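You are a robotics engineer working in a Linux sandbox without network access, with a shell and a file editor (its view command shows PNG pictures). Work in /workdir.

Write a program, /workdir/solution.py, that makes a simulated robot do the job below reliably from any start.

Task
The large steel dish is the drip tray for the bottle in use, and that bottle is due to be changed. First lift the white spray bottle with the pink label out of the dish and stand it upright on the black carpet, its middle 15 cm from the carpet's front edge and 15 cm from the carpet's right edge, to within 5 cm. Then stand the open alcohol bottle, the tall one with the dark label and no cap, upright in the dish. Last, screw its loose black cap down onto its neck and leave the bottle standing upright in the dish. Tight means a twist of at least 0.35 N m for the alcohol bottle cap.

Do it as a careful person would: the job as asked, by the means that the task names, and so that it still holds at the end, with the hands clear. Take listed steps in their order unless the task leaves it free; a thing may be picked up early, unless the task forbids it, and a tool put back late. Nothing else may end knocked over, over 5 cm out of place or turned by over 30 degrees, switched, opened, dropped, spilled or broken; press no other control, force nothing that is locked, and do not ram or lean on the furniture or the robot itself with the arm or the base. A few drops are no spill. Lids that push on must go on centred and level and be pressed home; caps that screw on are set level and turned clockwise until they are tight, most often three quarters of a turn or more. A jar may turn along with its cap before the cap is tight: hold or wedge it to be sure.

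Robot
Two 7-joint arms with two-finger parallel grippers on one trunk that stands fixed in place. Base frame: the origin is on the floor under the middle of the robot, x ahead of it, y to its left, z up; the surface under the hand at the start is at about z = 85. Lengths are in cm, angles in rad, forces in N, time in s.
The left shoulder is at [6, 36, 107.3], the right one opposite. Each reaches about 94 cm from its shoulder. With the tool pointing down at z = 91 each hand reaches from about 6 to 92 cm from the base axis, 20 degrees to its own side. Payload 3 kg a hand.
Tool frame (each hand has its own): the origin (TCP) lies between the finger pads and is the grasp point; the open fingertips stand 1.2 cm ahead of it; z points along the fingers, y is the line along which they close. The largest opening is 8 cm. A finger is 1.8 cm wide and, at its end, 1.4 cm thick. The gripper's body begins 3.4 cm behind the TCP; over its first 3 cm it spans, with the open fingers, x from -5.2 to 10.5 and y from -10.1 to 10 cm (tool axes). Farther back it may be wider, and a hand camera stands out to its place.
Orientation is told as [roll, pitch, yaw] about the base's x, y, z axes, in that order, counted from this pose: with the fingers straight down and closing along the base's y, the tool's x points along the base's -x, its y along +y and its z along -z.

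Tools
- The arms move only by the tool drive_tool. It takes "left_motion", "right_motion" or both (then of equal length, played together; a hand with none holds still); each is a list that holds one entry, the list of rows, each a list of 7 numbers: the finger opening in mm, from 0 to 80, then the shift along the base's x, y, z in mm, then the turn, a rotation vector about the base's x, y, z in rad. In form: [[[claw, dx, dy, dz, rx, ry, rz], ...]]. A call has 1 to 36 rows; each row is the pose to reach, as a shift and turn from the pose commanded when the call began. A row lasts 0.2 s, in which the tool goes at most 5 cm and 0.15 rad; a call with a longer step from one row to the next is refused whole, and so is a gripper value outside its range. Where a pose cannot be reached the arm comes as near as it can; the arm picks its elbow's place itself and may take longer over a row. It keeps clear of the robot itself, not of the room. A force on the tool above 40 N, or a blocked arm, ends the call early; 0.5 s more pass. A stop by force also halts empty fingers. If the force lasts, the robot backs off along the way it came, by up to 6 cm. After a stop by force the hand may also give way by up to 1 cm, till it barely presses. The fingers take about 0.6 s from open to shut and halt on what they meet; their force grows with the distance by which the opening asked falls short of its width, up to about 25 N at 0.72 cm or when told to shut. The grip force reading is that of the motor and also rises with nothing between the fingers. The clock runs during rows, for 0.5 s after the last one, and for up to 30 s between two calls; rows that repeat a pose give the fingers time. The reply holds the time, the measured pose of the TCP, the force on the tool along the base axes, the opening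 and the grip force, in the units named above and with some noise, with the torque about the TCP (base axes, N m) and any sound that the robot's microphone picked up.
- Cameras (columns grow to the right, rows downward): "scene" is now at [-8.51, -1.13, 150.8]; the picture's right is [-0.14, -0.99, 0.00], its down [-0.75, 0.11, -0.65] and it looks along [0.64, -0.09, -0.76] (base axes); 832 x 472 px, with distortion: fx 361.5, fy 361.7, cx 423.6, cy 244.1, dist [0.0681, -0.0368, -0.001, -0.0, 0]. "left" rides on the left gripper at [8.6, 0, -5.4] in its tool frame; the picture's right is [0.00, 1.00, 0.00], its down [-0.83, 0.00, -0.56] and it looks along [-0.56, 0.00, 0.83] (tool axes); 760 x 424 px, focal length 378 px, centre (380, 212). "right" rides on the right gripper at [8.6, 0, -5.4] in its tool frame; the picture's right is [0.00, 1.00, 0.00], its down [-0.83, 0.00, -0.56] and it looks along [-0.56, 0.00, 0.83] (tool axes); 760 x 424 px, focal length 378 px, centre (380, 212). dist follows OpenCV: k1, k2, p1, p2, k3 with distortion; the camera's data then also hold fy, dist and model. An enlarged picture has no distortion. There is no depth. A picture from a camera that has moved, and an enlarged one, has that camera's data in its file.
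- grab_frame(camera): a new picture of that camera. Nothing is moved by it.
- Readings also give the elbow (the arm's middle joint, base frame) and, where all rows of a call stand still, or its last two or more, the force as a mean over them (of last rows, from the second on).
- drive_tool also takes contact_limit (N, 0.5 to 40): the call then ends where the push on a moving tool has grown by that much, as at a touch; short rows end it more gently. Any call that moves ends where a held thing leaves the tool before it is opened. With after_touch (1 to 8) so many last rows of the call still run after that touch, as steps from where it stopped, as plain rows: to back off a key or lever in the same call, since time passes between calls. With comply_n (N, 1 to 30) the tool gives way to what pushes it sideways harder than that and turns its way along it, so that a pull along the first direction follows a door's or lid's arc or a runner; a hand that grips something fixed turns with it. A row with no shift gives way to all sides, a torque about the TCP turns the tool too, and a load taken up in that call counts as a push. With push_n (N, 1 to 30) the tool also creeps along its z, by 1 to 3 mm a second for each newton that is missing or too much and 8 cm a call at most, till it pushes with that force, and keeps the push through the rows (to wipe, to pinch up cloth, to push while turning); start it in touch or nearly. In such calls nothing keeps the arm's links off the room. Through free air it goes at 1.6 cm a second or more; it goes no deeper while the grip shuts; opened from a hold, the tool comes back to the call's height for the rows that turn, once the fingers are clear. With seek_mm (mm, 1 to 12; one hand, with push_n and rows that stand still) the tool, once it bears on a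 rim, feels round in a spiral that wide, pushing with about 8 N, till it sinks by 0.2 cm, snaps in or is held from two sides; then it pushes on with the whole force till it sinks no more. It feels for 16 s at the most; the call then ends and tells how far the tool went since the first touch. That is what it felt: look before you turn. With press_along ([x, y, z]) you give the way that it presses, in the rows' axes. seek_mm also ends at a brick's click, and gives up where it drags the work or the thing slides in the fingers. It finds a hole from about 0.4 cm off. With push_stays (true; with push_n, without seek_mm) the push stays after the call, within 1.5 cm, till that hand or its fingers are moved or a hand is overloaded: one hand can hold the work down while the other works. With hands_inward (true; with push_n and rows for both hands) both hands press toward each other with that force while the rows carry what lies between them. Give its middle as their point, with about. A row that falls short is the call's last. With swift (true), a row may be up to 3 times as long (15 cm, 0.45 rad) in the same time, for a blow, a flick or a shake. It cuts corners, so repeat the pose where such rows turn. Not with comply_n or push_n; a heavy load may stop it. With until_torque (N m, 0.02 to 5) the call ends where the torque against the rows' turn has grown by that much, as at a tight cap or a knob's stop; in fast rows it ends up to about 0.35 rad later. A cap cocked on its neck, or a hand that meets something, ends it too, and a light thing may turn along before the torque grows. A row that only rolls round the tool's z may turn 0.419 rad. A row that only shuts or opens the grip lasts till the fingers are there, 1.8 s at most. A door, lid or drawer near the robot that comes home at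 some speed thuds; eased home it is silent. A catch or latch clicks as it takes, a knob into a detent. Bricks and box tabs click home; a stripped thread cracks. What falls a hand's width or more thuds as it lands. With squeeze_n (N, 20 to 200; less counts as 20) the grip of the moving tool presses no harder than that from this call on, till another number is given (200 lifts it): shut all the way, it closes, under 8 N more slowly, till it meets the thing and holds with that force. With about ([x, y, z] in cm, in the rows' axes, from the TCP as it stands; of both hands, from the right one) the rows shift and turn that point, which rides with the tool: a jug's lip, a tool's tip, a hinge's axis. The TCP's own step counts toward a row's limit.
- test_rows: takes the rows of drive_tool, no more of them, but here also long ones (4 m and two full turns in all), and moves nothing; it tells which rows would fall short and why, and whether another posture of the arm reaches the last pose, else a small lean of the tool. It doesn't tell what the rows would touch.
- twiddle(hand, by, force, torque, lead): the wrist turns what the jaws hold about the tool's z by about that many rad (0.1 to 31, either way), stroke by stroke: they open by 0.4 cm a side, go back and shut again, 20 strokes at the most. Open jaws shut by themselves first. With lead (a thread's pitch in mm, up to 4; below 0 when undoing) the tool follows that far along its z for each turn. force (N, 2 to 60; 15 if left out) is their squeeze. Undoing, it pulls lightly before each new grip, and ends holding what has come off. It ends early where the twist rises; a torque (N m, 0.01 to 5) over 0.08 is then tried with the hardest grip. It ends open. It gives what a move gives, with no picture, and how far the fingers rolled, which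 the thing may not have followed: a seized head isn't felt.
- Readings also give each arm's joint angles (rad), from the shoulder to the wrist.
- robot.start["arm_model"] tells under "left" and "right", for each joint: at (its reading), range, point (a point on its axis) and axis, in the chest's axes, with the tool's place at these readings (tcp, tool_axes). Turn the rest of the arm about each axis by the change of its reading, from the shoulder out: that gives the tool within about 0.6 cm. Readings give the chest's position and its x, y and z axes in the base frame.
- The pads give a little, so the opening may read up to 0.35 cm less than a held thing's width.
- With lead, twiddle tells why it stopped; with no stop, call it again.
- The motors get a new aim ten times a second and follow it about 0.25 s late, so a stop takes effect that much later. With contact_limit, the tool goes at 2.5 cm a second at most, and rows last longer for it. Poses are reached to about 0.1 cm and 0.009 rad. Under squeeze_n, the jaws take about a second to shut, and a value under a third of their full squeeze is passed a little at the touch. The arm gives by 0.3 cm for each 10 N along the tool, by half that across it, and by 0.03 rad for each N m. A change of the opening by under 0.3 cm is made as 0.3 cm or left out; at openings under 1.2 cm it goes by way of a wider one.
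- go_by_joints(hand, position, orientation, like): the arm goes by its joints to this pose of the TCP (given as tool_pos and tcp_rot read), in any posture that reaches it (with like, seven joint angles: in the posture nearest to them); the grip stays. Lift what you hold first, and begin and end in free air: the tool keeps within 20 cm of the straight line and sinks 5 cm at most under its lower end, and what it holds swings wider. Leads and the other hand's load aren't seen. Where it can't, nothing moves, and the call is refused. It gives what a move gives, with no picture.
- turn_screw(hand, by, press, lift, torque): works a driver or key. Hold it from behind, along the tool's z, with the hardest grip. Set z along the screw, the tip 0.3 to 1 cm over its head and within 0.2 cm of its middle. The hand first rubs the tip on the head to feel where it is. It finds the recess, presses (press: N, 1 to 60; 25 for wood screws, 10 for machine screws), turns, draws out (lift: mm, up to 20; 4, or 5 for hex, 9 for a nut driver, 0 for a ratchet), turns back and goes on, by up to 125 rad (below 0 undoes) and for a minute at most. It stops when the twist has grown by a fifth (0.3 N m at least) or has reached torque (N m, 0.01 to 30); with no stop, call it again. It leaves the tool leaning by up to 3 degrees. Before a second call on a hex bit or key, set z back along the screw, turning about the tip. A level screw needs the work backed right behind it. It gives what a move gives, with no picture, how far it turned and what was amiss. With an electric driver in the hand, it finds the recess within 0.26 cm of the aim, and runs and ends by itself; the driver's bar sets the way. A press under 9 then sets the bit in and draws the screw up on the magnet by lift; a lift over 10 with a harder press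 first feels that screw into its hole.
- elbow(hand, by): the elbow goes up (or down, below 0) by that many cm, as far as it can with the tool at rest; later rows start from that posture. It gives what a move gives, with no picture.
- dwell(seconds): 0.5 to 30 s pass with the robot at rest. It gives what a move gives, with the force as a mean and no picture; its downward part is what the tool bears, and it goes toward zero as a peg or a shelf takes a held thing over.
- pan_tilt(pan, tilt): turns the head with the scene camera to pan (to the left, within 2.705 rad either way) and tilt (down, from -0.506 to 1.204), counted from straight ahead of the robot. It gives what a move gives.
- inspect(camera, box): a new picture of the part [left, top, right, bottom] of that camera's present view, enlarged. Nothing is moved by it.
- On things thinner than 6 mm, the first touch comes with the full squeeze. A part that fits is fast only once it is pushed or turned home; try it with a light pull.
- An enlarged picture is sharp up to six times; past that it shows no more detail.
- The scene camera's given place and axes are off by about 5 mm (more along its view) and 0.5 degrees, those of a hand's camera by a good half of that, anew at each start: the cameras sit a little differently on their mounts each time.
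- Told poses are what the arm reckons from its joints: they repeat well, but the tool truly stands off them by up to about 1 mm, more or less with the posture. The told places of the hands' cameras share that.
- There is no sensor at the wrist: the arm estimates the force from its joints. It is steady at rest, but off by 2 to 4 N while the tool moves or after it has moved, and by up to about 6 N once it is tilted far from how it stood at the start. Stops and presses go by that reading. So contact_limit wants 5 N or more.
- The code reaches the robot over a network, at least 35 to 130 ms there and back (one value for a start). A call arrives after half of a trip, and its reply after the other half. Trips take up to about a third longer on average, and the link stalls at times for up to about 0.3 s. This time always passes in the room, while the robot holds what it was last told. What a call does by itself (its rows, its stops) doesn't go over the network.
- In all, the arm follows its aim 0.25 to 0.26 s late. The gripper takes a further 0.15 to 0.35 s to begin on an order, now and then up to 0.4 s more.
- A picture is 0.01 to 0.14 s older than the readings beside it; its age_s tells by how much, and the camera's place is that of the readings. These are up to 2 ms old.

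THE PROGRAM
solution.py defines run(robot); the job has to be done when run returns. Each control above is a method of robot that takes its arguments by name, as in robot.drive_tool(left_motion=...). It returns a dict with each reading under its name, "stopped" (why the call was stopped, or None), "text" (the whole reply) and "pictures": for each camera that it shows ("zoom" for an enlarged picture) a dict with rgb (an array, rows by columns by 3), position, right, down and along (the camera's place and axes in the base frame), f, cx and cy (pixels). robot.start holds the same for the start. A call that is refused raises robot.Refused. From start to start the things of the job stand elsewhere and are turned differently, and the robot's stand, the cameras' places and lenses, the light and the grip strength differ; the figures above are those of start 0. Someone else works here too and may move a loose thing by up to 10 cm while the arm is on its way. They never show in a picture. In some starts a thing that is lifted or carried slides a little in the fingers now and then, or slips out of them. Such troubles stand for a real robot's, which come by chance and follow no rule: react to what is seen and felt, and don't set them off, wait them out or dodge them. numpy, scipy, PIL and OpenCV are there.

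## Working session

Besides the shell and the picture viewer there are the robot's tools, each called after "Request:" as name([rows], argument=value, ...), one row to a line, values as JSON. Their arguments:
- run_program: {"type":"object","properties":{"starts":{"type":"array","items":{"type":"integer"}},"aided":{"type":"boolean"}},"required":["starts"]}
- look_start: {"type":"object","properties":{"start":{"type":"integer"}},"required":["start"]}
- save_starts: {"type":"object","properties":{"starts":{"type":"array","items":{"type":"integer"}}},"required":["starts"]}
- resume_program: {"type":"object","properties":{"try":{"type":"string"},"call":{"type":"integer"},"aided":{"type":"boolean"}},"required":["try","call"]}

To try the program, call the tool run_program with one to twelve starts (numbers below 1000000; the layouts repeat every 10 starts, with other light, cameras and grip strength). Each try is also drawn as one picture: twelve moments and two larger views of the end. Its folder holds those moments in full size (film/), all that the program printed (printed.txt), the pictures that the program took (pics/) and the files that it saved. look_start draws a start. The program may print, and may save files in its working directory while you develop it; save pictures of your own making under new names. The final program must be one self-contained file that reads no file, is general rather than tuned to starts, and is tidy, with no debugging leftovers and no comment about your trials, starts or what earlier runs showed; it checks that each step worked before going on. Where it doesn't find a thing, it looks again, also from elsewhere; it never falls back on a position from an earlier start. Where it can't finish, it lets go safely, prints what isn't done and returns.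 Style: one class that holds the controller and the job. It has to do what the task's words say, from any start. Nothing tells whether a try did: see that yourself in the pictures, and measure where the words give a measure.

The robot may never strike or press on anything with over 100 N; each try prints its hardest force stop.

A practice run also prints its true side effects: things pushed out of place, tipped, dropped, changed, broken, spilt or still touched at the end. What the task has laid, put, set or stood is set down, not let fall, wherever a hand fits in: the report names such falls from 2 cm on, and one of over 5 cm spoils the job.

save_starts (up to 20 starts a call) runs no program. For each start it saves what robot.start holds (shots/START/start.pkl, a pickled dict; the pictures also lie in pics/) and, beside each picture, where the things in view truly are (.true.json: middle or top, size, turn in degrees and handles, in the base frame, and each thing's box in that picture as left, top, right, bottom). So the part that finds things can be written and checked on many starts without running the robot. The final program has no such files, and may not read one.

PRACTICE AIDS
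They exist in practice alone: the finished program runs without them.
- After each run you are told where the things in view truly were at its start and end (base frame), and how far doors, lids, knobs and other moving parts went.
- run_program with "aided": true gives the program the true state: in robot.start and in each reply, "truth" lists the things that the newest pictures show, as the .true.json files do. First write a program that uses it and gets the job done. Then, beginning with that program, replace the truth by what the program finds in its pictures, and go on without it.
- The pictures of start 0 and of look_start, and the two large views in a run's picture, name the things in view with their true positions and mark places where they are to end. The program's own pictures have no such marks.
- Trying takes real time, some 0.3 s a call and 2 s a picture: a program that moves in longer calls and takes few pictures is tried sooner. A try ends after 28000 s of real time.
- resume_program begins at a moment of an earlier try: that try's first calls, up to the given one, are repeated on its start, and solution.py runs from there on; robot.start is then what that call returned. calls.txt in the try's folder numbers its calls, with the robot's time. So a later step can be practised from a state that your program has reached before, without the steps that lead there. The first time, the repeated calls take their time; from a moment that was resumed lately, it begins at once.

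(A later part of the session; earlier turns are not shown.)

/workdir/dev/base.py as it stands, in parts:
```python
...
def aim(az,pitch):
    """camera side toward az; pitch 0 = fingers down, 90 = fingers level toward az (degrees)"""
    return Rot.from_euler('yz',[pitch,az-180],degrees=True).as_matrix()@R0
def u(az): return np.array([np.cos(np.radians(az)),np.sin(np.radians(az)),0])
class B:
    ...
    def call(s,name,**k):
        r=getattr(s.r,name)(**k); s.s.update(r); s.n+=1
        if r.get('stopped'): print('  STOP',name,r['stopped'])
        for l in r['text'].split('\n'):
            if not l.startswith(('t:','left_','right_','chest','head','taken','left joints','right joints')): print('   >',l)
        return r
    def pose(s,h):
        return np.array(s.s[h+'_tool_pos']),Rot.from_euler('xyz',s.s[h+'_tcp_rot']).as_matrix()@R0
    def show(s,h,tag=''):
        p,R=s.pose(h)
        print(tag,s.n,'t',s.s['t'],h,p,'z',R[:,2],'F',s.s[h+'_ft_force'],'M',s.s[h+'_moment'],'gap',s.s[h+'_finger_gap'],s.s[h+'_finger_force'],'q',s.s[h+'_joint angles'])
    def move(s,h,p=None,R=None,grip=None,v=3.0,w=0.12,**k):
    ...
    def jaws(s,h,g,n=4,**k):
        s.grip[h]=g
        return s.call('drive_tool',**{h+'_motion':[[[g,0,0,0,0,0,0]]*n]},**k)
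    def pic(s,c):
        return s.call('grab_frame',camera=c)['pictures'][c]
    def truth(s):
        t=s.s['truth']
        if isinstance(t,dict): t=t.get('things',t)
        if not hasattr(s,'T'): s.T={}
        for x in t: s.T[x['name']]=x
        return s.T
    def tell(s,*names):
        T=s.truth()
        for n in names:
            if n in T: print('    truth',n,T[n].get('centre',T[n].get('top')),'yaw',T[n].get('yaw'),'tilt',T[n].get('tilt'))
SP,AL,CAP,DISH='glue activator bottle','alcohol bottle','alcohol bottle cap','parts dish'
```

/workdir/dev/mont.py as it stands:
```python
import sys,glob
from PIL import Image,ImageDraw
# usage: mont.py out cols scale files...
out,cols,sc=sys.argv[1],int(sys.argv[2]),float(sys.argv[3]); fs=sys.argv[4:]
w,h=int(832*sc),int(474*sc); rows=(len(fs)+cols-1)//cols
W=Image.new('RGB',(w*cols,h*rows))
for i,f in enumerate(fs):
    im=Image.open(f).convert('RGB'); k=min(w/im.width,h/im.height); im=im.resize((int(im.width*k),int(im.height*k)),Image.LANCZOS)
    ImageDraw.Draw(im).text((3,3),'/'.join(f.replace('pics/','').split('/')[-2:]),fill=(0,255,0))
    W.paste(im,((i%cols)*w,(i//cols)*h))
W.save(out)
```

View /tmp/m.png

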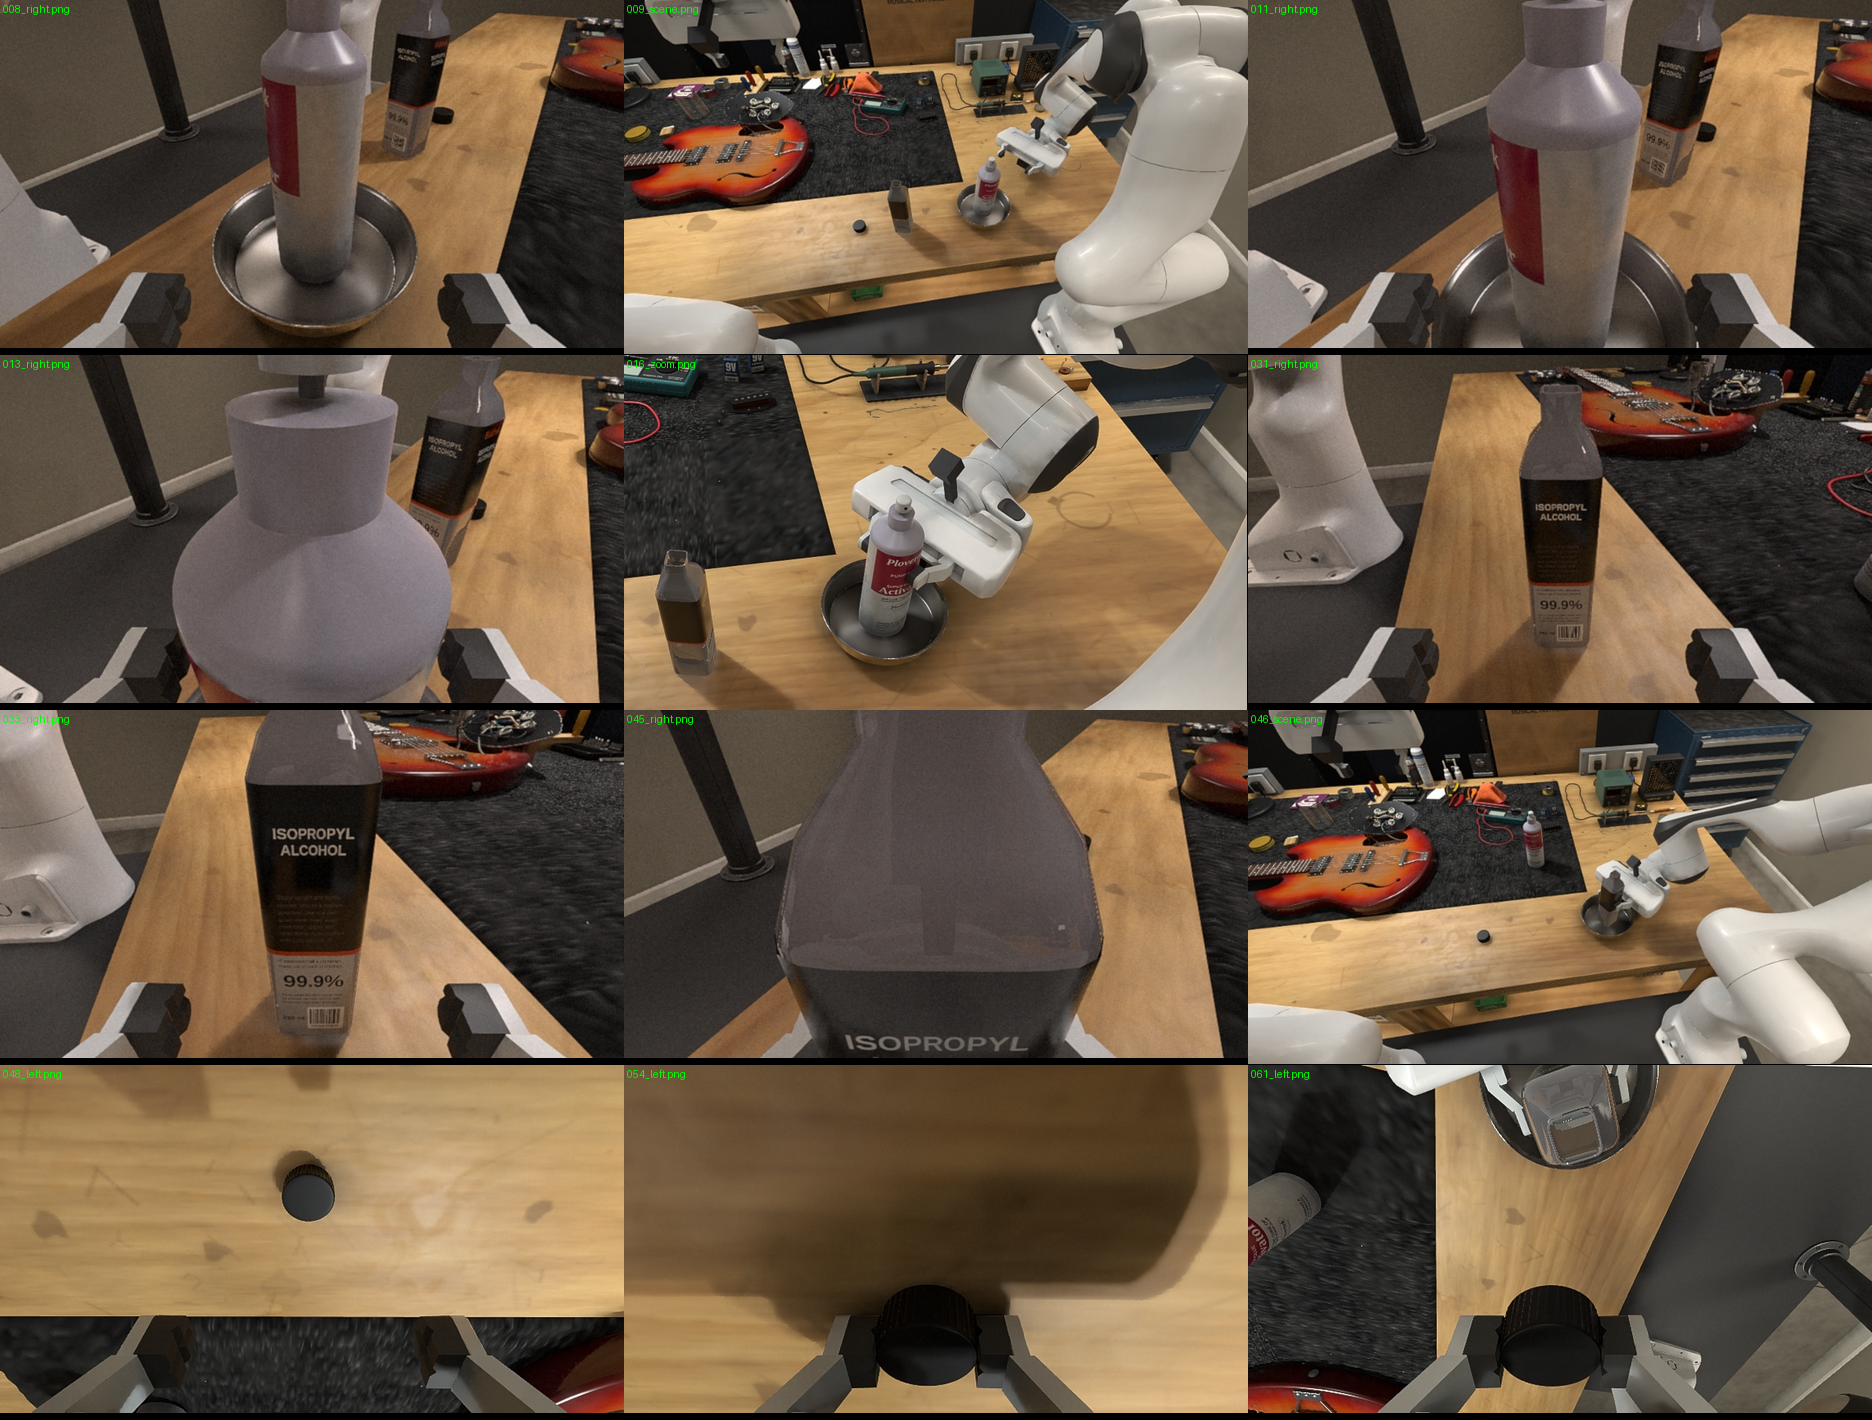

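```bash
cd /workdir/dev; sed -n 44,52p ../runs/003_start0/calls.txt; cat > p2.py <<'EOF'
def run(robot):
    b=B(robot)
    b.pic('scene'); al=np.array(b.truth()[AL]['centre'])
    b.move('left',np.r_[al[:2],114],aim(150,0)); b.show('left'); b.pic('left'); b.tell(CAP,AL)
    al=np.array(b.truth()[AL]['centre']); c=np.array(b.truth()[CAP]['centre']); off=b.pose('left')[0]-c
    b.move('left',np.r_[al[:2]+off[:2],108],aim(150,0)); b.show('left'); b.pic('left'); b.tell(CAP,AL)
    b.call('inspect',camera='scene',box=[400,170,600,320])
    b.move('left',np.r_[al[:2]+off[:2],103.5],v=0.3,contact_limit=6); b.show('left','down'); b.show('right'); b.pic('left'); b.tell(CAP,AL)
    b.call('inspect',camera='scene',box=[400,170,600,320])
    for k in range(6):
        rows=[[0,0,0,0,0,0,-0.13*i] for i in range(1,7)]
        b.call('drive_tool',left_motion=[rows],push_n=5,until_torque=0.45); b.show('left','turn'); b.show('right'); b.pic('scene'); b.tell(CAP,AL)
        if b.s['stopped']: break
    b.call('inspect',camera='scene',box=[400,170,600,320])
    b.call('twiddle',hand='left',by=6,force=25,torque=0.45,lead=3); b.show('left','tw'); b.show('right'); b.pic('scene'); b.tell(CAP,AL)
    b.call('inspect',camera='scene',box=[400,170,600,320])
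EOF
cat base.py p2.py > ../solution.py
```

```text
44 64.2 s drive_tool
45 66.0 s drive_tool
46 66.1 s grab_frame
47 69.3 s drive_tool
48 69.5 s grab_frame
49 69.6 s grab_frame
50 74.9 s drive_tool
51 75.0 s grab_frame
52 75.8 s drive_tool
```

Request:
resume_program(try="runs/003_start0", call=48, aided=true)

```text
start 0: the program ran to its end; ended at 113 s after 25 calls; force stops 0; side effects: alcohol is still touched; picture: runs/004_start0/film.png
truly, at the start (base frame, cm): glue activator bottle middle [35.2, -20.0, 95.6], turned -90.0 degrees; black bench carpet top [64.0, 5.0, 85.6], turned -90.0 degrees; alcohol bottle middle [33.6, 2.9, 94.2], turned 76.0 degrees; parts dish top [35.2, -20.0, 86.4], turned -90.0 degrees; activator spray button middle [35.2, -20.0, 105.9], slid to -0.0 (shut 0.0, open 0.4); alcohol bottle cap middle [35.0, 15.0, 85.8], turned -90.0 degrees
truly, at the end (base frame, cm): glue activator bottle middle [63.0, -1.8, 94.8], turned -125.0 degrees; black bench carpet top [64.0, 5.0, 85.6], turned -90.0 degrees; alcohol bottle middle [35.2, -20.1, 95.6], turned 120.0 degrees; parts dish top [35.2, -20.0, 86.4], turned -90.0 degrees; alcohol bottle cap middle [35.3, -20.1, 104.3], turned -23.0 degrees; steel parts dish middle [35.2, -20.0, 87.1], turned -90.0 degrees
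truly, parts that move: activator spray button slides from 0 (shut) to 4 (open) mm: -0 at the start, -0 to -0 on the way, -0 at the end; multimeter dial turns from 0 (shut) to 180 (open) degrees: 0 at the start, 0 to 0 on the way, 0 at the end
25.0 q [0.321, 0.4, 0.883, 1.751, -0.333, 1.152, -1.566]
 14 t 85.7 right [ 35.23 -20.01  95.45] z [-0.5   0.87 -0.  ] F [1.8, 0.2, -0.4] M [-0.11, 0.0, 0.31] gap 4.56 25.1 q [-1.478, 0.878, 1.292, 2.609, 0.48, 1.246, 0.808]
    truth alcohol bottle cap [35.3, -20.1, 104.4] yaw 105.0 tilt 0
    truth alcohol bottle [35.3, -20.1, 95.6] yaw 120.0 tilt 0
turn 16 t 87.6 left [ 35.19 -20.07 105.04] z [ 0.  0. -1.] F [0.2, 1.3, 5.2] M [0.3, -0.26, -0.13] gap 3.24 25.1 q [0.227, 0.454, 1.007, 1.749, -0.415, 1.171, -2.295]
 16 t 87.6 right [ 35.21 -20.03  95.45] z [-0.5   0.86 -0.  ] F [0.7, -1.4, 0.2] M [-0.09, -0.18, 0.04] gap 4.52 25.1 q [-1.48, 0.878, 1.292, 2.609, 0.48, 1.246, 0.806]
    truth alcohol bottle cap [35.2, -20.1, 104.4] yaw 61.0 tilt 0
    truth alcohol bottle [35.2, -20.1, 95.6] yaw 120.0 tilt 0
turn 18 t 89.6 left [ 35.21 -20.07 105.  ] z [ 0.  0. -1.] F [0.2, 2.5, 5.8] M [-0.16, -0.05, 0.04] gap 3.24 25.3 q [0.14, 0.534, 1.136, 1.74, -0.517, 1.206, -3.007]
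 18 t 89.6 right [ 35.19 -20.03  95.46] z [-0.5   0.87  0.  ] F [1.8, -1.9, 1.0] M [0.03, -0.03, 0.26] gap 4.52 25.1 q [-1.478, 0.88, 1.29, 2.609, 0.48, 1.248, 0.806]
    truth alcohol bottle cap [35.3, -20.1, 104.3] yaw 16.0 tilt 0
    truth alcohol bottle [35.2, -20.1, 95.6] yaw 120.0 tilt 0
turn 20 t 91.6 left [ 35.18 -20.13 104.97] z [ 0.    0.01 -1.  ] F [0.4, 1.5, 6.0] M [0.02, -0.18, 0.35] gap 3.24 24.6 q [0.04, 0.733, 1.347, 1.714, -0.742, 1.319, -3.656]
 20 t 91.6 right [ 35.16 -20.02  95.45] z [-0.49  0.87 -0.  ] F [-0.4, 1.4, 0.8] M [-0.01, -0.1, -0.07] gap 4.56 24.6 q [-1.487, 0.878, 1.295, 2.616, 0.487, 1.237, 0.801]
    truth alcohol bottle cap [35.2, -20.1, 104.3] yaw -21.0 tilt 0
    truth alcohol bottle [35.2, -20.1, 95.6] yaw 119.0 tilt 0
   > 3.17 times; it has an f, cx and cy of its own
  STOP twiddle the twist at the wrist rose to the torque asked for
   > fingers rolled: 0.035
   > strokes: 2
   > stopped: the twist at the wrist rose to the torque asked for
tw 23 t 112.5 left [ 35.23 -20.11 104.99] z [-0.01  0.   -1.  ] F [-0.3, -0.2, 0.5] M [0.13, -0.18, -0.04] gap 5.0 0.0 q [0.332, 0.4, 0.867, 1.747, -0.321, 1.154, -0.852]
 23 t 112.5 right [ 35.19 -19.99  95.46] z [-0.5   0.86  0.  ] F [0.5, -0.5, 1.0] M [-0.03, -0.07, 0.21] gap 4.52 25.2 q [-1.478, 0.88, 1.292, 2.609, 0.482, 1.248, 0.806]
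    truth alcohol bottle cap [35.3, -20.1, 104.3] yaw -23.0 tilt 0
    truth alcohol bottle [35.2, -20.1, 95.6] yaw 120.0 tilt 0
   > 3.17 times; it has an f, cx and cy of its own
```

```bash
cd /workdir; head -22 runs/004_start0/printed.txt | cut -c1-230; cd runs/004_start0/pics; ls *.png | tr '\n' ' ';  python3 /workdir/dev/mont.py /tmp/m.png 3 0.75 $(ls *left.png *zoom.png | grep -v '^000' | tail -7)
```

```text
 2 t 73.8 left [ 35.21 -20.1  114.03] z [-0. -0. -1.] F [-0.4, 0.6, 1.8] M [-0.15, -0.14, -0.05] gap 3.24 24.6 q [0.576, 0.267, 0.588, 1.592, -0.147, 1.326, 0.66]
    truth alcohol bottle cap [35.2, -20.1, 113.4] yaw -120.0 tilt 0
    truth alcohol bottle [35.2, -20.1, 95.6] yaw 120.0 tilt 0
 4 t 75.4 left [ 35.27 -20.13 107.99] z [ 0.  0. -1.] F [-0.7, 0.4, 1.3] M [0.09, -0.22, -0.1] gap 3.24 25.2 q [0.579, 0.297, 0.576, 1.707, -0.173, 1.192, 0.677]
    truth alcohol bottle cap [35.2, -20.1, 107.3] yaw -120.0 tilt 1
    truth alcohol bottle [35.2, -20.1, 95.6] yaw 120.0 tilt 0
   > 3.17 times; it has an f, cx and cy of its own
  STOP drive_tool stopped in row 16 (left hand): the force on the tool changed by as much as was asked; the commanded pose now lies on the row's line, as far along as the tool got
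   > stopped in row 16 (left hand): the force on the tool changed by as much as was asked; the commanded pose now lies on the row's line, as far along as the tool got
down 7 t 79.5 left [ 35.26 -20.12 105.23] z [-0.  0. -1.] F [0.5, 1.6, 0.3] M [-0.24, -0.15, 0.02] gap 3.24 24.7 q [0.583, 0.318, 0.569, 1.754, -0.185, 1.127, 0.686]
 7 t 79.5 right [ 35.18 -20.    95.46] z [-0.5   0.86  0.  ] F [-0.4, 0.1, 2.0] M [-0.31, -0.15, 0.23] gap 4.52 25.0 q [-1.478, 0.88, 1.292, 2.609, 0.48, 1.248, 0.805]
    truth alcohol bottle cap [35.2, -20.1, 104.6] yaw -120.0 tilt 0
    truth alcohol bottle [35.2, -20.1, 95.6] yaw 120.0 tilt 0
   > 3.17 times; it has an f, cx and cy of its own
turn 10 t 81.7 left [ 35.15 -20.15 105.18] z [ 0.  0. -1.] F [-0.6, 0.8, 5.1] M [-0.05, -0.03, -0.06] gap 3.24 24.9 q [0.503, 0.335, 0.663, 1.754, -0.229, 1.133, -0.068]
 10 t 81.7 right [ 35.16 -20.    95.46] z [-0.5   0.86 -0.  ] F [0.6, -0.4, -0.4] M [0.06, -0.2, 0.3] gap 4.52 25.0 q [-1.48, 0.88, 1.293, 2.611, 0.48, 1.244, 0.803]
    truth alcohol bottle cap [35.2, -20.1, 104.5] yaw -165.0 tilt 0
    truth alcohol bottle [35.2, -20.1, 95.6] yaw 120.0 tilt 0
turn 12 t 83.6 left [ 35.19 -20.14 105.14] z [-0.  0. -1.] F [-1.6, 2.6, 5.6] M [-0.03, 0.13, -0.1] gap 3.24 25.1 q [0.415, 0.363, 0.766, 1.751, -0.272, 1.141, -0.815]
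 12 t 83.6 right [ 35.21 -20.01  95.45] z [-0.5   0.86 -0.  ] F [1.5, -0.4, -1.0] M [0.03, -0.15, 0.16] gap 4.52 24.4 q [-1.48, 0.88, 1.292, 2.611, 0.48, 1.246, 0.805]
    truth alcohol bottle cap [35.2, -20.1, 104.5] yaw 150.0 tilt 0
    truth alcohol bottle [35.2, -20.1, 95.6] yaw 120.0 tilt 0
059_left.png 060_scene.png 062_left.png 065_left.png 066_zoom.png 068_left.png 069_zoom.png 072_scene.png 074_scene.png 076_scene.png 078_scene.png 080_scene.png 082_scene.png 083_zoom.png 086_scene.png 087_zoom.png 
```

View /tmp/m.png

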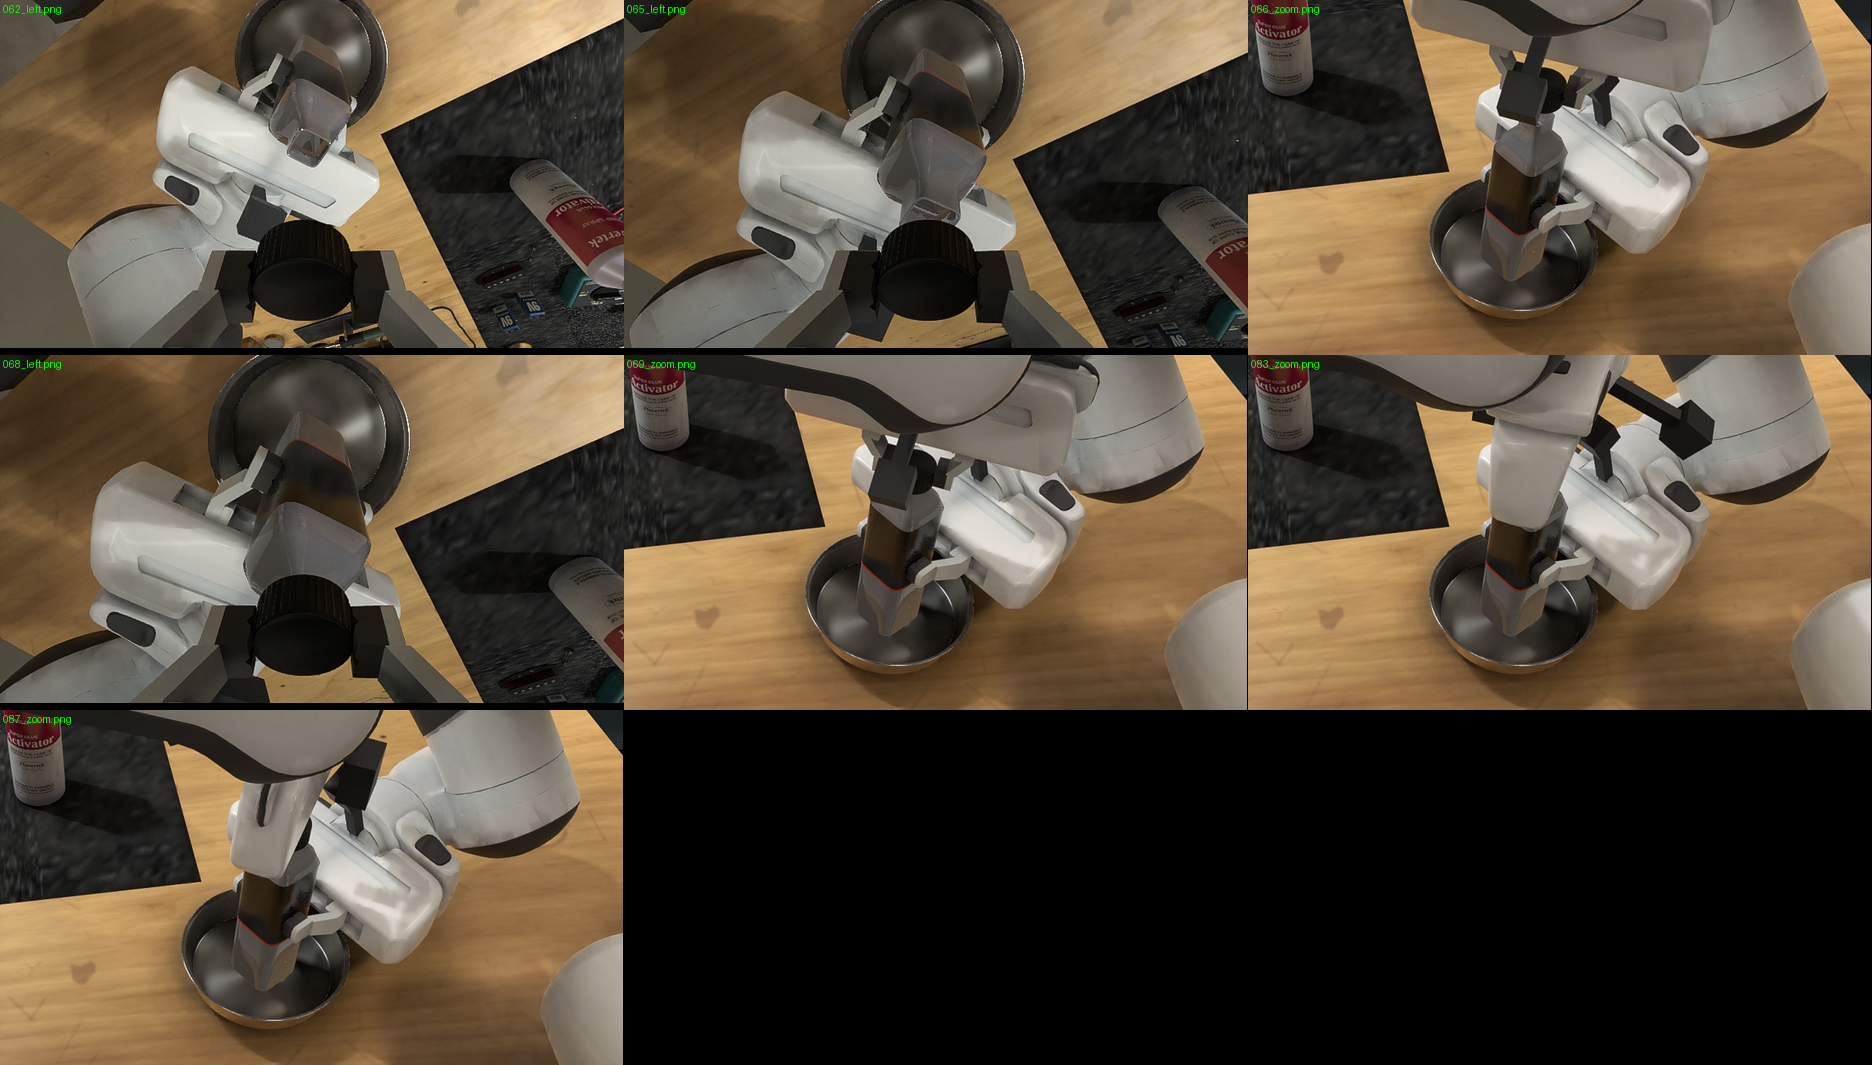

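```bash
cd /workdir/dev; cat > p3.py <<'EOF'
def run(robot):
    b=B(robot)
    b.pic('scene'); al=np.array(b.truth()[AL]['centre'])
    b.move('left',np.r_[al[:2],114],aim(150,0))
    c0=np.array([35.25,-20.1])
    for d in [(0.15,0),(0,0.15),(-0.25,0),(0,-0.25),(0.25,0.25),(-0.25,0.25),(0.45,0),(0,-0.45),(-0.6,0)]:
        b.move('left',np.r_[c0+d,107],aim(150,0)); b.move('left',np.r_[c0+d,106.9],aim(150,0))
        r=robot.drive_tool(left_motion=[[[0,0,0,-2.0*i,0,0,0] for i in range(1,14)]],contact_limit=6); b.s.update(r)
        print(d,b.pose('left')[0]-np.r_[c0,0],b.s['left_ft_force'],b.s['right_tool_pos'],b.s['right_ft_force'],str(r['stopped'])[:20]); b.tell(CAP,AL)
        if b.pose('left')[0][2]>105.8 and d[0]>0:
            b.call('drive_tool',left_motion=[[[0,0,0,0,0,0,0]]*3],push_n=8,seek_mm=6); b.show('left','seek'); b.tell(CAP,AL)
        b.move('left',b.pose('left')[0]+[0,0,2],v=0.6); print('  up',b.s['left_finger_gap']); b.tell(CAP,AL)
EOF
cat base.py p3.py > ../solution.py
```

```text
(no output)
```

Request:
resume_program(try="runs/003_start0", call=48, aided=true)

```text
start 0: the program ran to its end; ended at 141 s after 40 calls; force stops 0; side effects: alcohol is still touched; alcohol/cap is still touched; picture: runs/005_start0/film.png
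truly, at the start (base frame, cm): glue activator bottle middle [35.2, -20.0, 95.6], turned -90.0 degrees; black bench carpet top [64.0, 5.0, 85.6], turned -90.0 degrees; alcohol bottle middle [33.6, 2.9, 94.2], turned 76.0 degrees; parts dish top [35.2, -20.0, 86.4], turned -90.0 degrees; activator spray button middle [35.2, -20.0, 105.9], slid to -0.0 (shut 0.0, open 0.4); alcohol bottle cap middle [35.0, 15.0, 85.8], turned -90.0 degrees
truly, at the end (base frame, cm): glue activator bottle middle [63.0, -1.8, 94.8], turned -125.0 degrees; black bench carpet top [64.0, 5.0, 85.6], turned -90.0 degrees; alcohol bottle middle [35.3, -20.2, 95.6], turned 121.0 degrees; parts dish top [35.2, -20.0, 86.4], turned -90.0 degrees; alcohol bottle cap middle [34.5, -20.1, 107.8], turned -120.0 degrees; steel parts dish middle [35.2, -20.0, 87.1], turned -90.0 degrees
truly, parts that move: activator spray button slides from 0 (shut) to 4 (open) mm: -0 at the start, -0 to -0 on the way, -0 at the end
25.2 q [0.588, 0.307, 0.56, 1.765, -0.18, 1.115, 0.682]
    truth alcohol bottle cap [35.2, -20.0, 104.6] yaw -120.0 tilt 1
    truth alcohol bottle [35.3, -20.1, 95.6] yaw 121.0 tilt 1
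  up 3.24
    truth alcohol bottle cap [35.2, -20.0, 106.6] yaw -120.0 tilt 1
    truth alcohol bottle [35.3, -20.1, 95.6] yaw 121.0 tilt 1
(-0.25, 0.25) [ -0.25   0.23 106.29] [0.0, 0.3, 1.7] [35.22, -20.01, 95.46] [1.5, -0.6, 0.5] stopped in row 6 (le
    truth alcohol bottle cap [35.0, -19.9, 105.7] yaw -120.0 tilt 0
    truth alcohol bottle [35.3, -20.1, 95.6] yaw 121.0 tilt 0
  up 3.24
    truth alcohol bottle cap [35.0, -19.9, 107.6] yaw -120.0 tilt 0
    truth alcohol bottle [35.3, -20.1, 95.6] yaw 121.0 tilt 0
(0.45, 0) [  0.4    0.01 106.32] [-0.4, 1.3, 0.6] [35.22, -20.0, 95.46] [0.2, -0.1, 0.6] stopped in row 6 (le
    truth alcohol bottle cap [35.6, -20.1, 105.7] yaw -120.0 tilt 0
    truth alcohol bottle [35.3, -20.1, 95.6] yaw 121.0 tilt 0
  STOP drive_tool stopped in row 3 (left hand): it sank and bears again, or is held from two sides; the commanded pose is now the measured one
   > the left tool went since the first touch: [-0.33, -0.11, -0.96]
   > stopped in row 3 (left hand): it sank and bears again, or is held from two sides; the commanded pose is now the measured one
seek 24 t 128.7 left [ 35.32 -20.22 105.35] z [ 0.01 -0.   -1.  ] F [0.4, 1.5, 1.8] M [-0.07, -0.2, 0.01] gap 3.24 24.7 q [0.599, 0.312, 0.553, 1.754, -0.188, 1.122, 0.661]
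    truth alcohol bottle cap [35.3, -20.2, 104.7] yaw -122.0 tilt 5
    truth alcohol bottle [35.3, -20.2, 95.6] yaw 121.0 tilt 0
  up 3.24
    truth alcohol bottle cap [35.2, -20.2, 106.7] yaw -122.0 tilt 5
    truth alcohol bottle [35.3, -20.2, 95.6] yaw 121.0 tilt 0
(0, -0.45) [  0.12  -0.49 106.28] [0.1, 0.5, 1.9] [35.22, -20.03, 95.44] [1.0, -0.5, -1.6] stopped in row 6 (le
    truth alcohol bottle cap [35.3, -20.6, 105.6] yaw -120.0 tilt 5
    truth alcohol bottle [35.3, -20.1, 95.6] yaw 121.0 tilt 0
  up 3.24
    truth alcohol bottle cap [35.2, -20.5, 107.6] yaw -120.0 tilt 5
    truth alcohol bottle [35.3, -20.2, 95.6] yaw 121.0 tilt 0
(-0.6, 0) [ -0.65  -0.02 106.45] [-1.2, 1.8, 1.9] [35.22, -20.04, 95.44] [-0.2, -1.1, -0.5] stopped in row 5 (le
    truth alcohol bottle cap [34.5, -20.1, 105.8] yaw -120.0 tilt 5
    truth alcohol bottle [35.3, -20.2, 95.6] yaw 121.0 tilt 0
  up 3.24
    truth alcohol bottle cap [34.5, -20.1, 107.8] yaw -120.0 tilt 5
    truth alcohol bottle [35.3, -20.2, 95.6] yaw 121.0 tilt 0
```

```bash
cd /workdir; cat runs/005_start0/printed.txt | cut -c1-250 | grep -v 'truth alcohol bottle \[35.[23], -20.1, 95.6\] yaw 120.0 tilt 0'
```

```text
(0.15, 0) [  0.16  -0.08 105.25] [-0.3, 1.4, 1.1] [35.22, -20.02, 95.47] [1.7, -0.6, 0.9] stopped in row 12 (l
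    truth alcohol bottle cap [35.4, -20.2, 104.6] yaw -120.0 tilt 1
    truth alcohol bottle [35.3, -20.1, 95.6] yaw 120.0 tilt 1
  up 3.24
    truth alcohol bottle cap [35.4, -20.1, 106.6] yaw -120.0 tilt 0
    truth alcohol bottle [35.3, -20.1, 95.6] yaw 120.0 tilt 1
(0, 0.15) [ -0.03   0.12 106.3 ] [0.2, 2.6, 1.7] [35.22, -20.02, 95.47] [1.6, -0.3, 0.0] stopped in row 6 (le
    truth alcohol bottle cap [35.2, -20.0, 105.7] yaw -120.0 tilt 0
    truth alcohol bottle [35.3, -20.1, 95.6] yaw 120.0 tilt 1
  up 3.24
    truth alcohol bottle cap [35.2, -19.9, 107.7] yaw -120.0 tilt 0
    truth alcohol bottle [35.3, -20.1, 95.6] yaw 120.0 tilt 1
(-0.25, 0) [ -0.22   0.03 106.33] [-0.1, 1.7, 1.9] [35.22, -20.02, 95.47] [0.3, 1.0, -0.1] stopped in row 5 (le
    truth alcohol bottle cap [35.0, -20.1, 105.7] yaw -120.0 tilt 0
    truth alcohol bottle [35.3, -20.1, 95.6] yaw 120.0 tilt 1
  up 3.24
    truth alcohol bottle cap [35.0, -20.1, 107.7] yaw -120.0 tilt 0
    truth alcohol bottle [35.3, -20.1, 95.6] yaw 120.0 tilt 1
(0, -0.25) [  0.03  -0.26 106.31] [-0.7, 0.1, 1.4] [35.22, -20.01, 95.47] [1.1, 0.8, -0.9] stopped in row 6 (le
    truth alcohol bottle cap [35.2, -20.4, 105.7] yaw -120.0 tilt 1
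    truth alcohol bottle [35.3, -20.1, 95.6] yaw 120.0 tilt 1
  up 3.24
    truth alcohol bottle cap [35.2, -20.3, 107.6] yaw -120.0 tilt 1
    truth alcohol bottle [35.3, -20.1, 95.6] yaw 120.0 tilt 1
(0.25, 0.25) [  0.23   0.15 106.33] [-1.2, 0.6, 2.5] [35.22, -20.02, 95.47] [1.1, 1.3, -0.5] stopped in row 7 (le
    truth alcohol bottle cap [35.4, -19.9, 105.7] yaw -120.0 tilt 0
    truth alcohol bottle [35.3, -20.1, 95.6] yaw 120.0 tilt 1
  STOP drive_tool stopped in row 3 (left hand): it sank and bears again, or is held from two sides; the commanded pose is now the measured one
   > the left tool went since the first touch: [-0.22, -0.06, -1.03]
   > stopped in row 3 (left hand): it sank and bears again, or is held from two sides; the commanded pose is now the measured one
seek 17 t 107.0 left [ 35.26 -19.99 105.26] z [ 0. -0. -1.] F [0.9, -0.6, 1.2] M [0.07, -0.12, -0.09] gap 3.24 25.2 q [0.588, 0.307, 0.56, 1.765, -0.18, 1.115, 0.682]
    truth alcohol bottle cap [35.2, -20.0, 104.6] yaw -120.0 tilt 1
    truth alcohol bottle [35.3, -20.1, 95.6] yaw 121.0 tilt 1
  up 3.24
    truth alcohol bottle cap [35.2, -20.0, 106.6] yaw -120.0 tilt 1
    truth alcohol bottle [35.3, -20.1, 95.6] yaw 121.0 tilt 1
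(-0.25, 0.25) [ -0.25   0.23 106.29] [0.0, 0.3, 1.7] [35.22, -20.01, 95.46] [1.5, -0.6, 0.5] stopped in row 6 (le
    truth alcohol bottle cap [35.0, -19.9, 105.7] yaw -120.0 tilt 0
    truth alcohol bottle [35.3, -20.1, 95.6] yaw 121.0 tilt 0
  up 3.24
    truth alcohol bottle cap [35.0, -19.9, 107.6] yaw -120.0 tilt 0
    truth alcohol bottle [35.3, -20.1, 95.6] yaw 121.0 tilt 0
(0.45, 0) [  0.4    0.01 106.32] [-0.4, 1.3, 0.6] [35.22, -20.0, 95.46] [0.2, -0.1, 0.6] stopped in row 6 (le
    truth alcohol bottle cap [35.6, -20.1, 105.7] yaw -120.0 tilt 0
    truth alcohol bottle [35.3, -20.1, 95.6] yaw 121.0 tilt 0
  STOP drive_tool stopped in row 3 (left hand): it sank and bears again, or is held from two sides; the commanded pose is now the measured one
   > the left tool went since the first touch: [-0.33, -0.11, -0.96]
   > stopped in row 3 (left hand): it sank and bears again, or is held from two sides; the commanded pose is now the measured one
seek 24 t 128.7 left [ 35.32 -20.22 105.35] z [ 0.01 -0.   -1.  ] F [0.4, 1.5, 1.8] M [-0.07, -0.2, 0.01] gap 3.24 24.7 q [0.599, 0.312, 0.553, 1.754, -0.188, 1.122, 0.661]
    truth alcohol bottle cap [35.3, -20.2, 104.7] yaw -122.0 tilt 5
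    truth alcohol bottle [35.3, -20.2, 95.6] yaw 121.0 tilt 0
  up 3.24
    truth alcohol bottle cap [35.2, -20.2, 106.7] yaw -122.0 tilt 5
    truth alcohol bottle [35.3, -20.2, 95.6] yaw 121.0 tilt 0
(0, -0.45) [  0.12  -0.49 106.28] [0.1, 0.5, 1.9] [35.22, -20.03, 95.44] [1.0, -0.5, -1.6] stopped in row 6 (le
    truth alcohol bottle cap [35.3, -20.6, 105.6] yaw -120.0 tilt 5
    truth alcohol bottle [35.3, -20.1, 95.6] yaw 121.0 tilt 0
  up 3.24
    truth alcohol bottle cap [35.2, -20.5, 107.6] yaw -120.0 tilt 5
    truth alcohol bottle [35.3, -20.2, 95.6] yaw 121.0 tilt 0
(-0.6, 0) [ -0.65  -0.02 106.45] [-1.2, 1.8, 1.9] [35.22, -20.04, 95.44] [-0.2, -1.1, -0.5] stopped in row 5 (le
    truth alcohol bottle cap [34.5, -20.1, 105.8] yaw -120.0 tilt 5
    truth alcohol bottle [35.3, -20.2, 95.6] yaw 121.0 tilt 0
  up 3.24
    truth alcohol bottle cap [34.5, -20.1, 107.8] yaw -120.0 tilt 5
    truth alcohol bottle [35.3, -20.2, 95.6] yaw 121.0 tilt 0
```

```bash
cd /workdir/dev; cat > p4.py <<'EOF'
class C(B):
    def __init__(s,robot):
        super().__init__(robot); s.last={}; s.held={}; s.log=[]; s.truth()
    def call(s,name,**k):
        r=getattr(s.r,name)(**k); s.s.update(r); s.n+=1
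        for l in r['text'].split('\n'):
            if not l.startswith(('t:','left_','right_','chest','head','taken','left joints','right joints')) and 'times; it' not in l and 'changed by as much' not in l: print(s.n,'   >',l[:200])
        T=s.truth(); now={x['name'] for x in r['truth']}
        for n in (SP,AL,CAP,DISH):
            if n not in now: continue
            c=np.array(T[n].get('centre',T[n].get('top'))); h=s.held.get(n)
            if h: p,R=s.pose(h); c=R.T@(c-p)
            v=(h,c,T[n]['yaw'],T[n].get('tilt') or 0)
            o=s.last.get(n)
            if o and o[0]==h and (np.linalg.norm(o[1]-c)>0.3 or abs(o[3]-v[3])>2):
                print(s.n,name,'t',s.s['t'],'CHANGE',n,h,o[1],'->',c,'yaw',o[2],v[2],'tilt',o[3],v[3],'L',s.pose('left')[0],s.s['left_finger_gap'],'R',s.pose('right')[0],s.s['right_finger_gap'],s.s['right_ft_force'])
                s.last[n]=v
            elif not o or o[0]!=h: s.last[n]=v
        return r
    def shot(s,tag,cam,box=None):
        p=s.pic(cam) if box is None else s.call('inspect',camera=cam,box=[float(x) for x in box])['pictures']['zoom']
        s.log.append(dict(tag=tag,cam=cam,pic=p,truth={k:dict(v) for k,v in s.T.items()},left=s.pose('left'),right=s.pose('right'),gaps=(s.s['left_finger_gap'],s.s['right_finger_gap'])))
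        return p
    def zoom(s,tag,pt,w=180):
        p=s.sc; d=np.array(pt)-p['position']; z=d@p['along']; x=p['cx']+p['f']*(d@p['right'])/z; y=p['cy']+p['f']*(d@p['down'])/z
        return s.shot(tag,'scene',[x-w/2,y-w*.285,x+w/2,y+w*.285])
    def at(s,n): return np.array(s.T[n].get('centre',s.T[n].get('top')))
    def take(s,n,zg):
        for k in range(4):
            c=s.at(n)
            az=125 if n==SP else (s.T[n]['yaw']-68)%90+68
            g=np.r_[c[:2],zg]
            p=s.pose('right')[0]
            if p[2]<112: s.move('right',np.r_[p[:2],114])
            s.move('right',np.r_[(g-11*u(az))[:2],115],aim(az,90),grip=80)
            s.move('right',np.r_[(g-11*u(az))[:2],98],aim(az,90),contact_limit=10); s.shot('far_'+n,'right'); s.sc=s.shot('far','scene')
            if np.linalg.norm(s.at(n)-c)>0.8: continue
            s.move('right',g-6*u(az),aim(az,90),contact_limit=10); s.shot('near_'+n,'right'); 
            if np.linalg.norm(s.at(n)-c)>0.8: continue
            s.move('right',g-0.1*u(az),aim(az,90),v=1.5,contact_limit=8); s.shot('at_'+n,'right')
            if np.linalg.norm(s.at(n)-c)>0.8: s.move('right',g-8*u(az)); continue
            s.jaws('right',0); s.held[n]='right'; s.zoom('held_'+n,c); s.show('right','gripped')
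            return az
        raise RuntimeError
    def carry(s,n,h,p,R=None,parts=1,**k):
        p0,Ra=s.pose(h); rv=np.zeros(3) if R is None else Rot.from_matrix(R@Ra.T).as_rotvec()
        for i in range(1,parts+1):
            s.move(h,p0+(p-p0)*i/parts,Rot.from_rotvec(rv*i/parts).as_matrix()@Ra,**k)
            if s.s[h+'_finger_gap']<2:
                print('LOST',n,s.T[n]); s.held[n]=None; s.shot('lost','scene'); s.call('dwell',seconds=2); print(s.T[n]); raise RuntimeError
def job(b):
    b.call('pan_tilt',pan=-0.1,tilt=0.85)
    b.move('left',[48,30,125],aim(180,0)); b.move('right',[48,-35,125],aim(150,0))
    b.sc=b.shot('survey','scene')
    for n in (SP,AL,CAP): b.zoom('z_'+n,b.at(n))
    goal=b.at('black bench carpet')+[-1,-7,0]
    zg=97.5; az=b.take(SP,zg); p=b.pose('right')[0]
    b.carry(SP,'right',p+[0,0,4],v=1.5); b.shot('lift_'+SP,'right'); b.zoom('lift_'+SP,b.at(SP))
    b.carry(SP,'right',np.r_[goal[:2],zg+4],aim(90,90),parts=3); b.shot('carried_'+SP,'right'); b.zoom('carried_'+SP,b.at(SP))
    b.move('right',np.r_[goal[:2],zg-2.5],v=0.6,contact_limit=6); b.held[SP]=None
    b.jaws('right',80); b.move('right',b.pose('right')[0]-10*u(90)); b.shot('placed_'+SP,'right'); b.sc=b.shot('survey2','scene'); b.zoom('z_'+DISH,b.at(DISH))
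    zg=94.3; az=b.take(AL,zg); p=b.pose('right')[0]
    b.carry(AL,'right',p+[0,0,5.4],v=1.5); b.shot('lift_'+AL,'right'); b.sc=b.shot('lifted','scene')
    b.carry(AL,'right',np.r_[b.at(DISH)[:2],zg+5.4],aim(120,90),parts=3); b.zoom('over_'+DISH,b.at(DISH)+[0,0,8])
    b.move('right',np.r_[b.at(DISH)[:2],zg+5.4])
    b.move('right',np.r_[b.at(DISH)[:2],zg-0.5],v=0.6,contact_limit=6); b.held[AL]=None
    b.jaws('right',70); b.shot('stood_'+AL,'right'); b.jaws('right',0); b.sc=b.shot('survey3','scene')
    al=b.at(AL)
    for az,pt,z in((120,34,118),(120,0,113),(210,0,113),(30,0,113)):
        b.move('left',np.r_[al[:2],z],aim(az,0) if pt==0 else aim(az,-pt)); b.shot('neck','left')
    b.move('left',np.r_[al[:2],118],aim(180,0))
    b.sc=b.shot('survey4','scene')
    for k in range(3):
        c=b.at(CAP)
        b.move('left',np.r_[c[:2],115],aim(180,0))
        b.move('left',np.r_[c[:2],97],aim(180,0)); b.shot('far_'+CAP,'left')
        if np.linalg.norm(b.at(CAP)-c)>0.5: continue
        b.move('left',np.r_[c[:2],90],aim(180,0),grip=55); b.shot('near_'+CAP,'left')
        if np.linalg.norm(b.at(CAP)-c)>0.5: continue
        break
    b.move('left',np.r_[c[:2],86.45],aim(180,0),v=1,contact_limit=8)
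    b.jaws('left',0); b.held[CAP]='left'; b.shot('at_'+CAP,'left')
    b.carry(CAP,'left',np.r_[c[:2],113],parts=3); b.shot('lift_'+CAP,'left')
    b.carry(CAP,'left',np.r_[b.at(AL)[:2],113],aim(180,0),parts=2); b.shot('carried_'+CAP,'left')
    b.move('left',b.pose('left')[0]+np.r_[(b.at(AL)-b.at(CAP))[:2],-5.5]); b.shot('over_'+CAP,'left')
def run(robot):
    b=C(robot)
    try: job(b)
    except RuntimeError: print('ABORT')
    finally: pickle.dump(b.log,open('log.pkl','wb'))
EOF
cat base.py p4.py > ../solution.py; df -h /workdir | tail -1
```

```text
/dev/vda        252G  1.5G   80G   2% /
```

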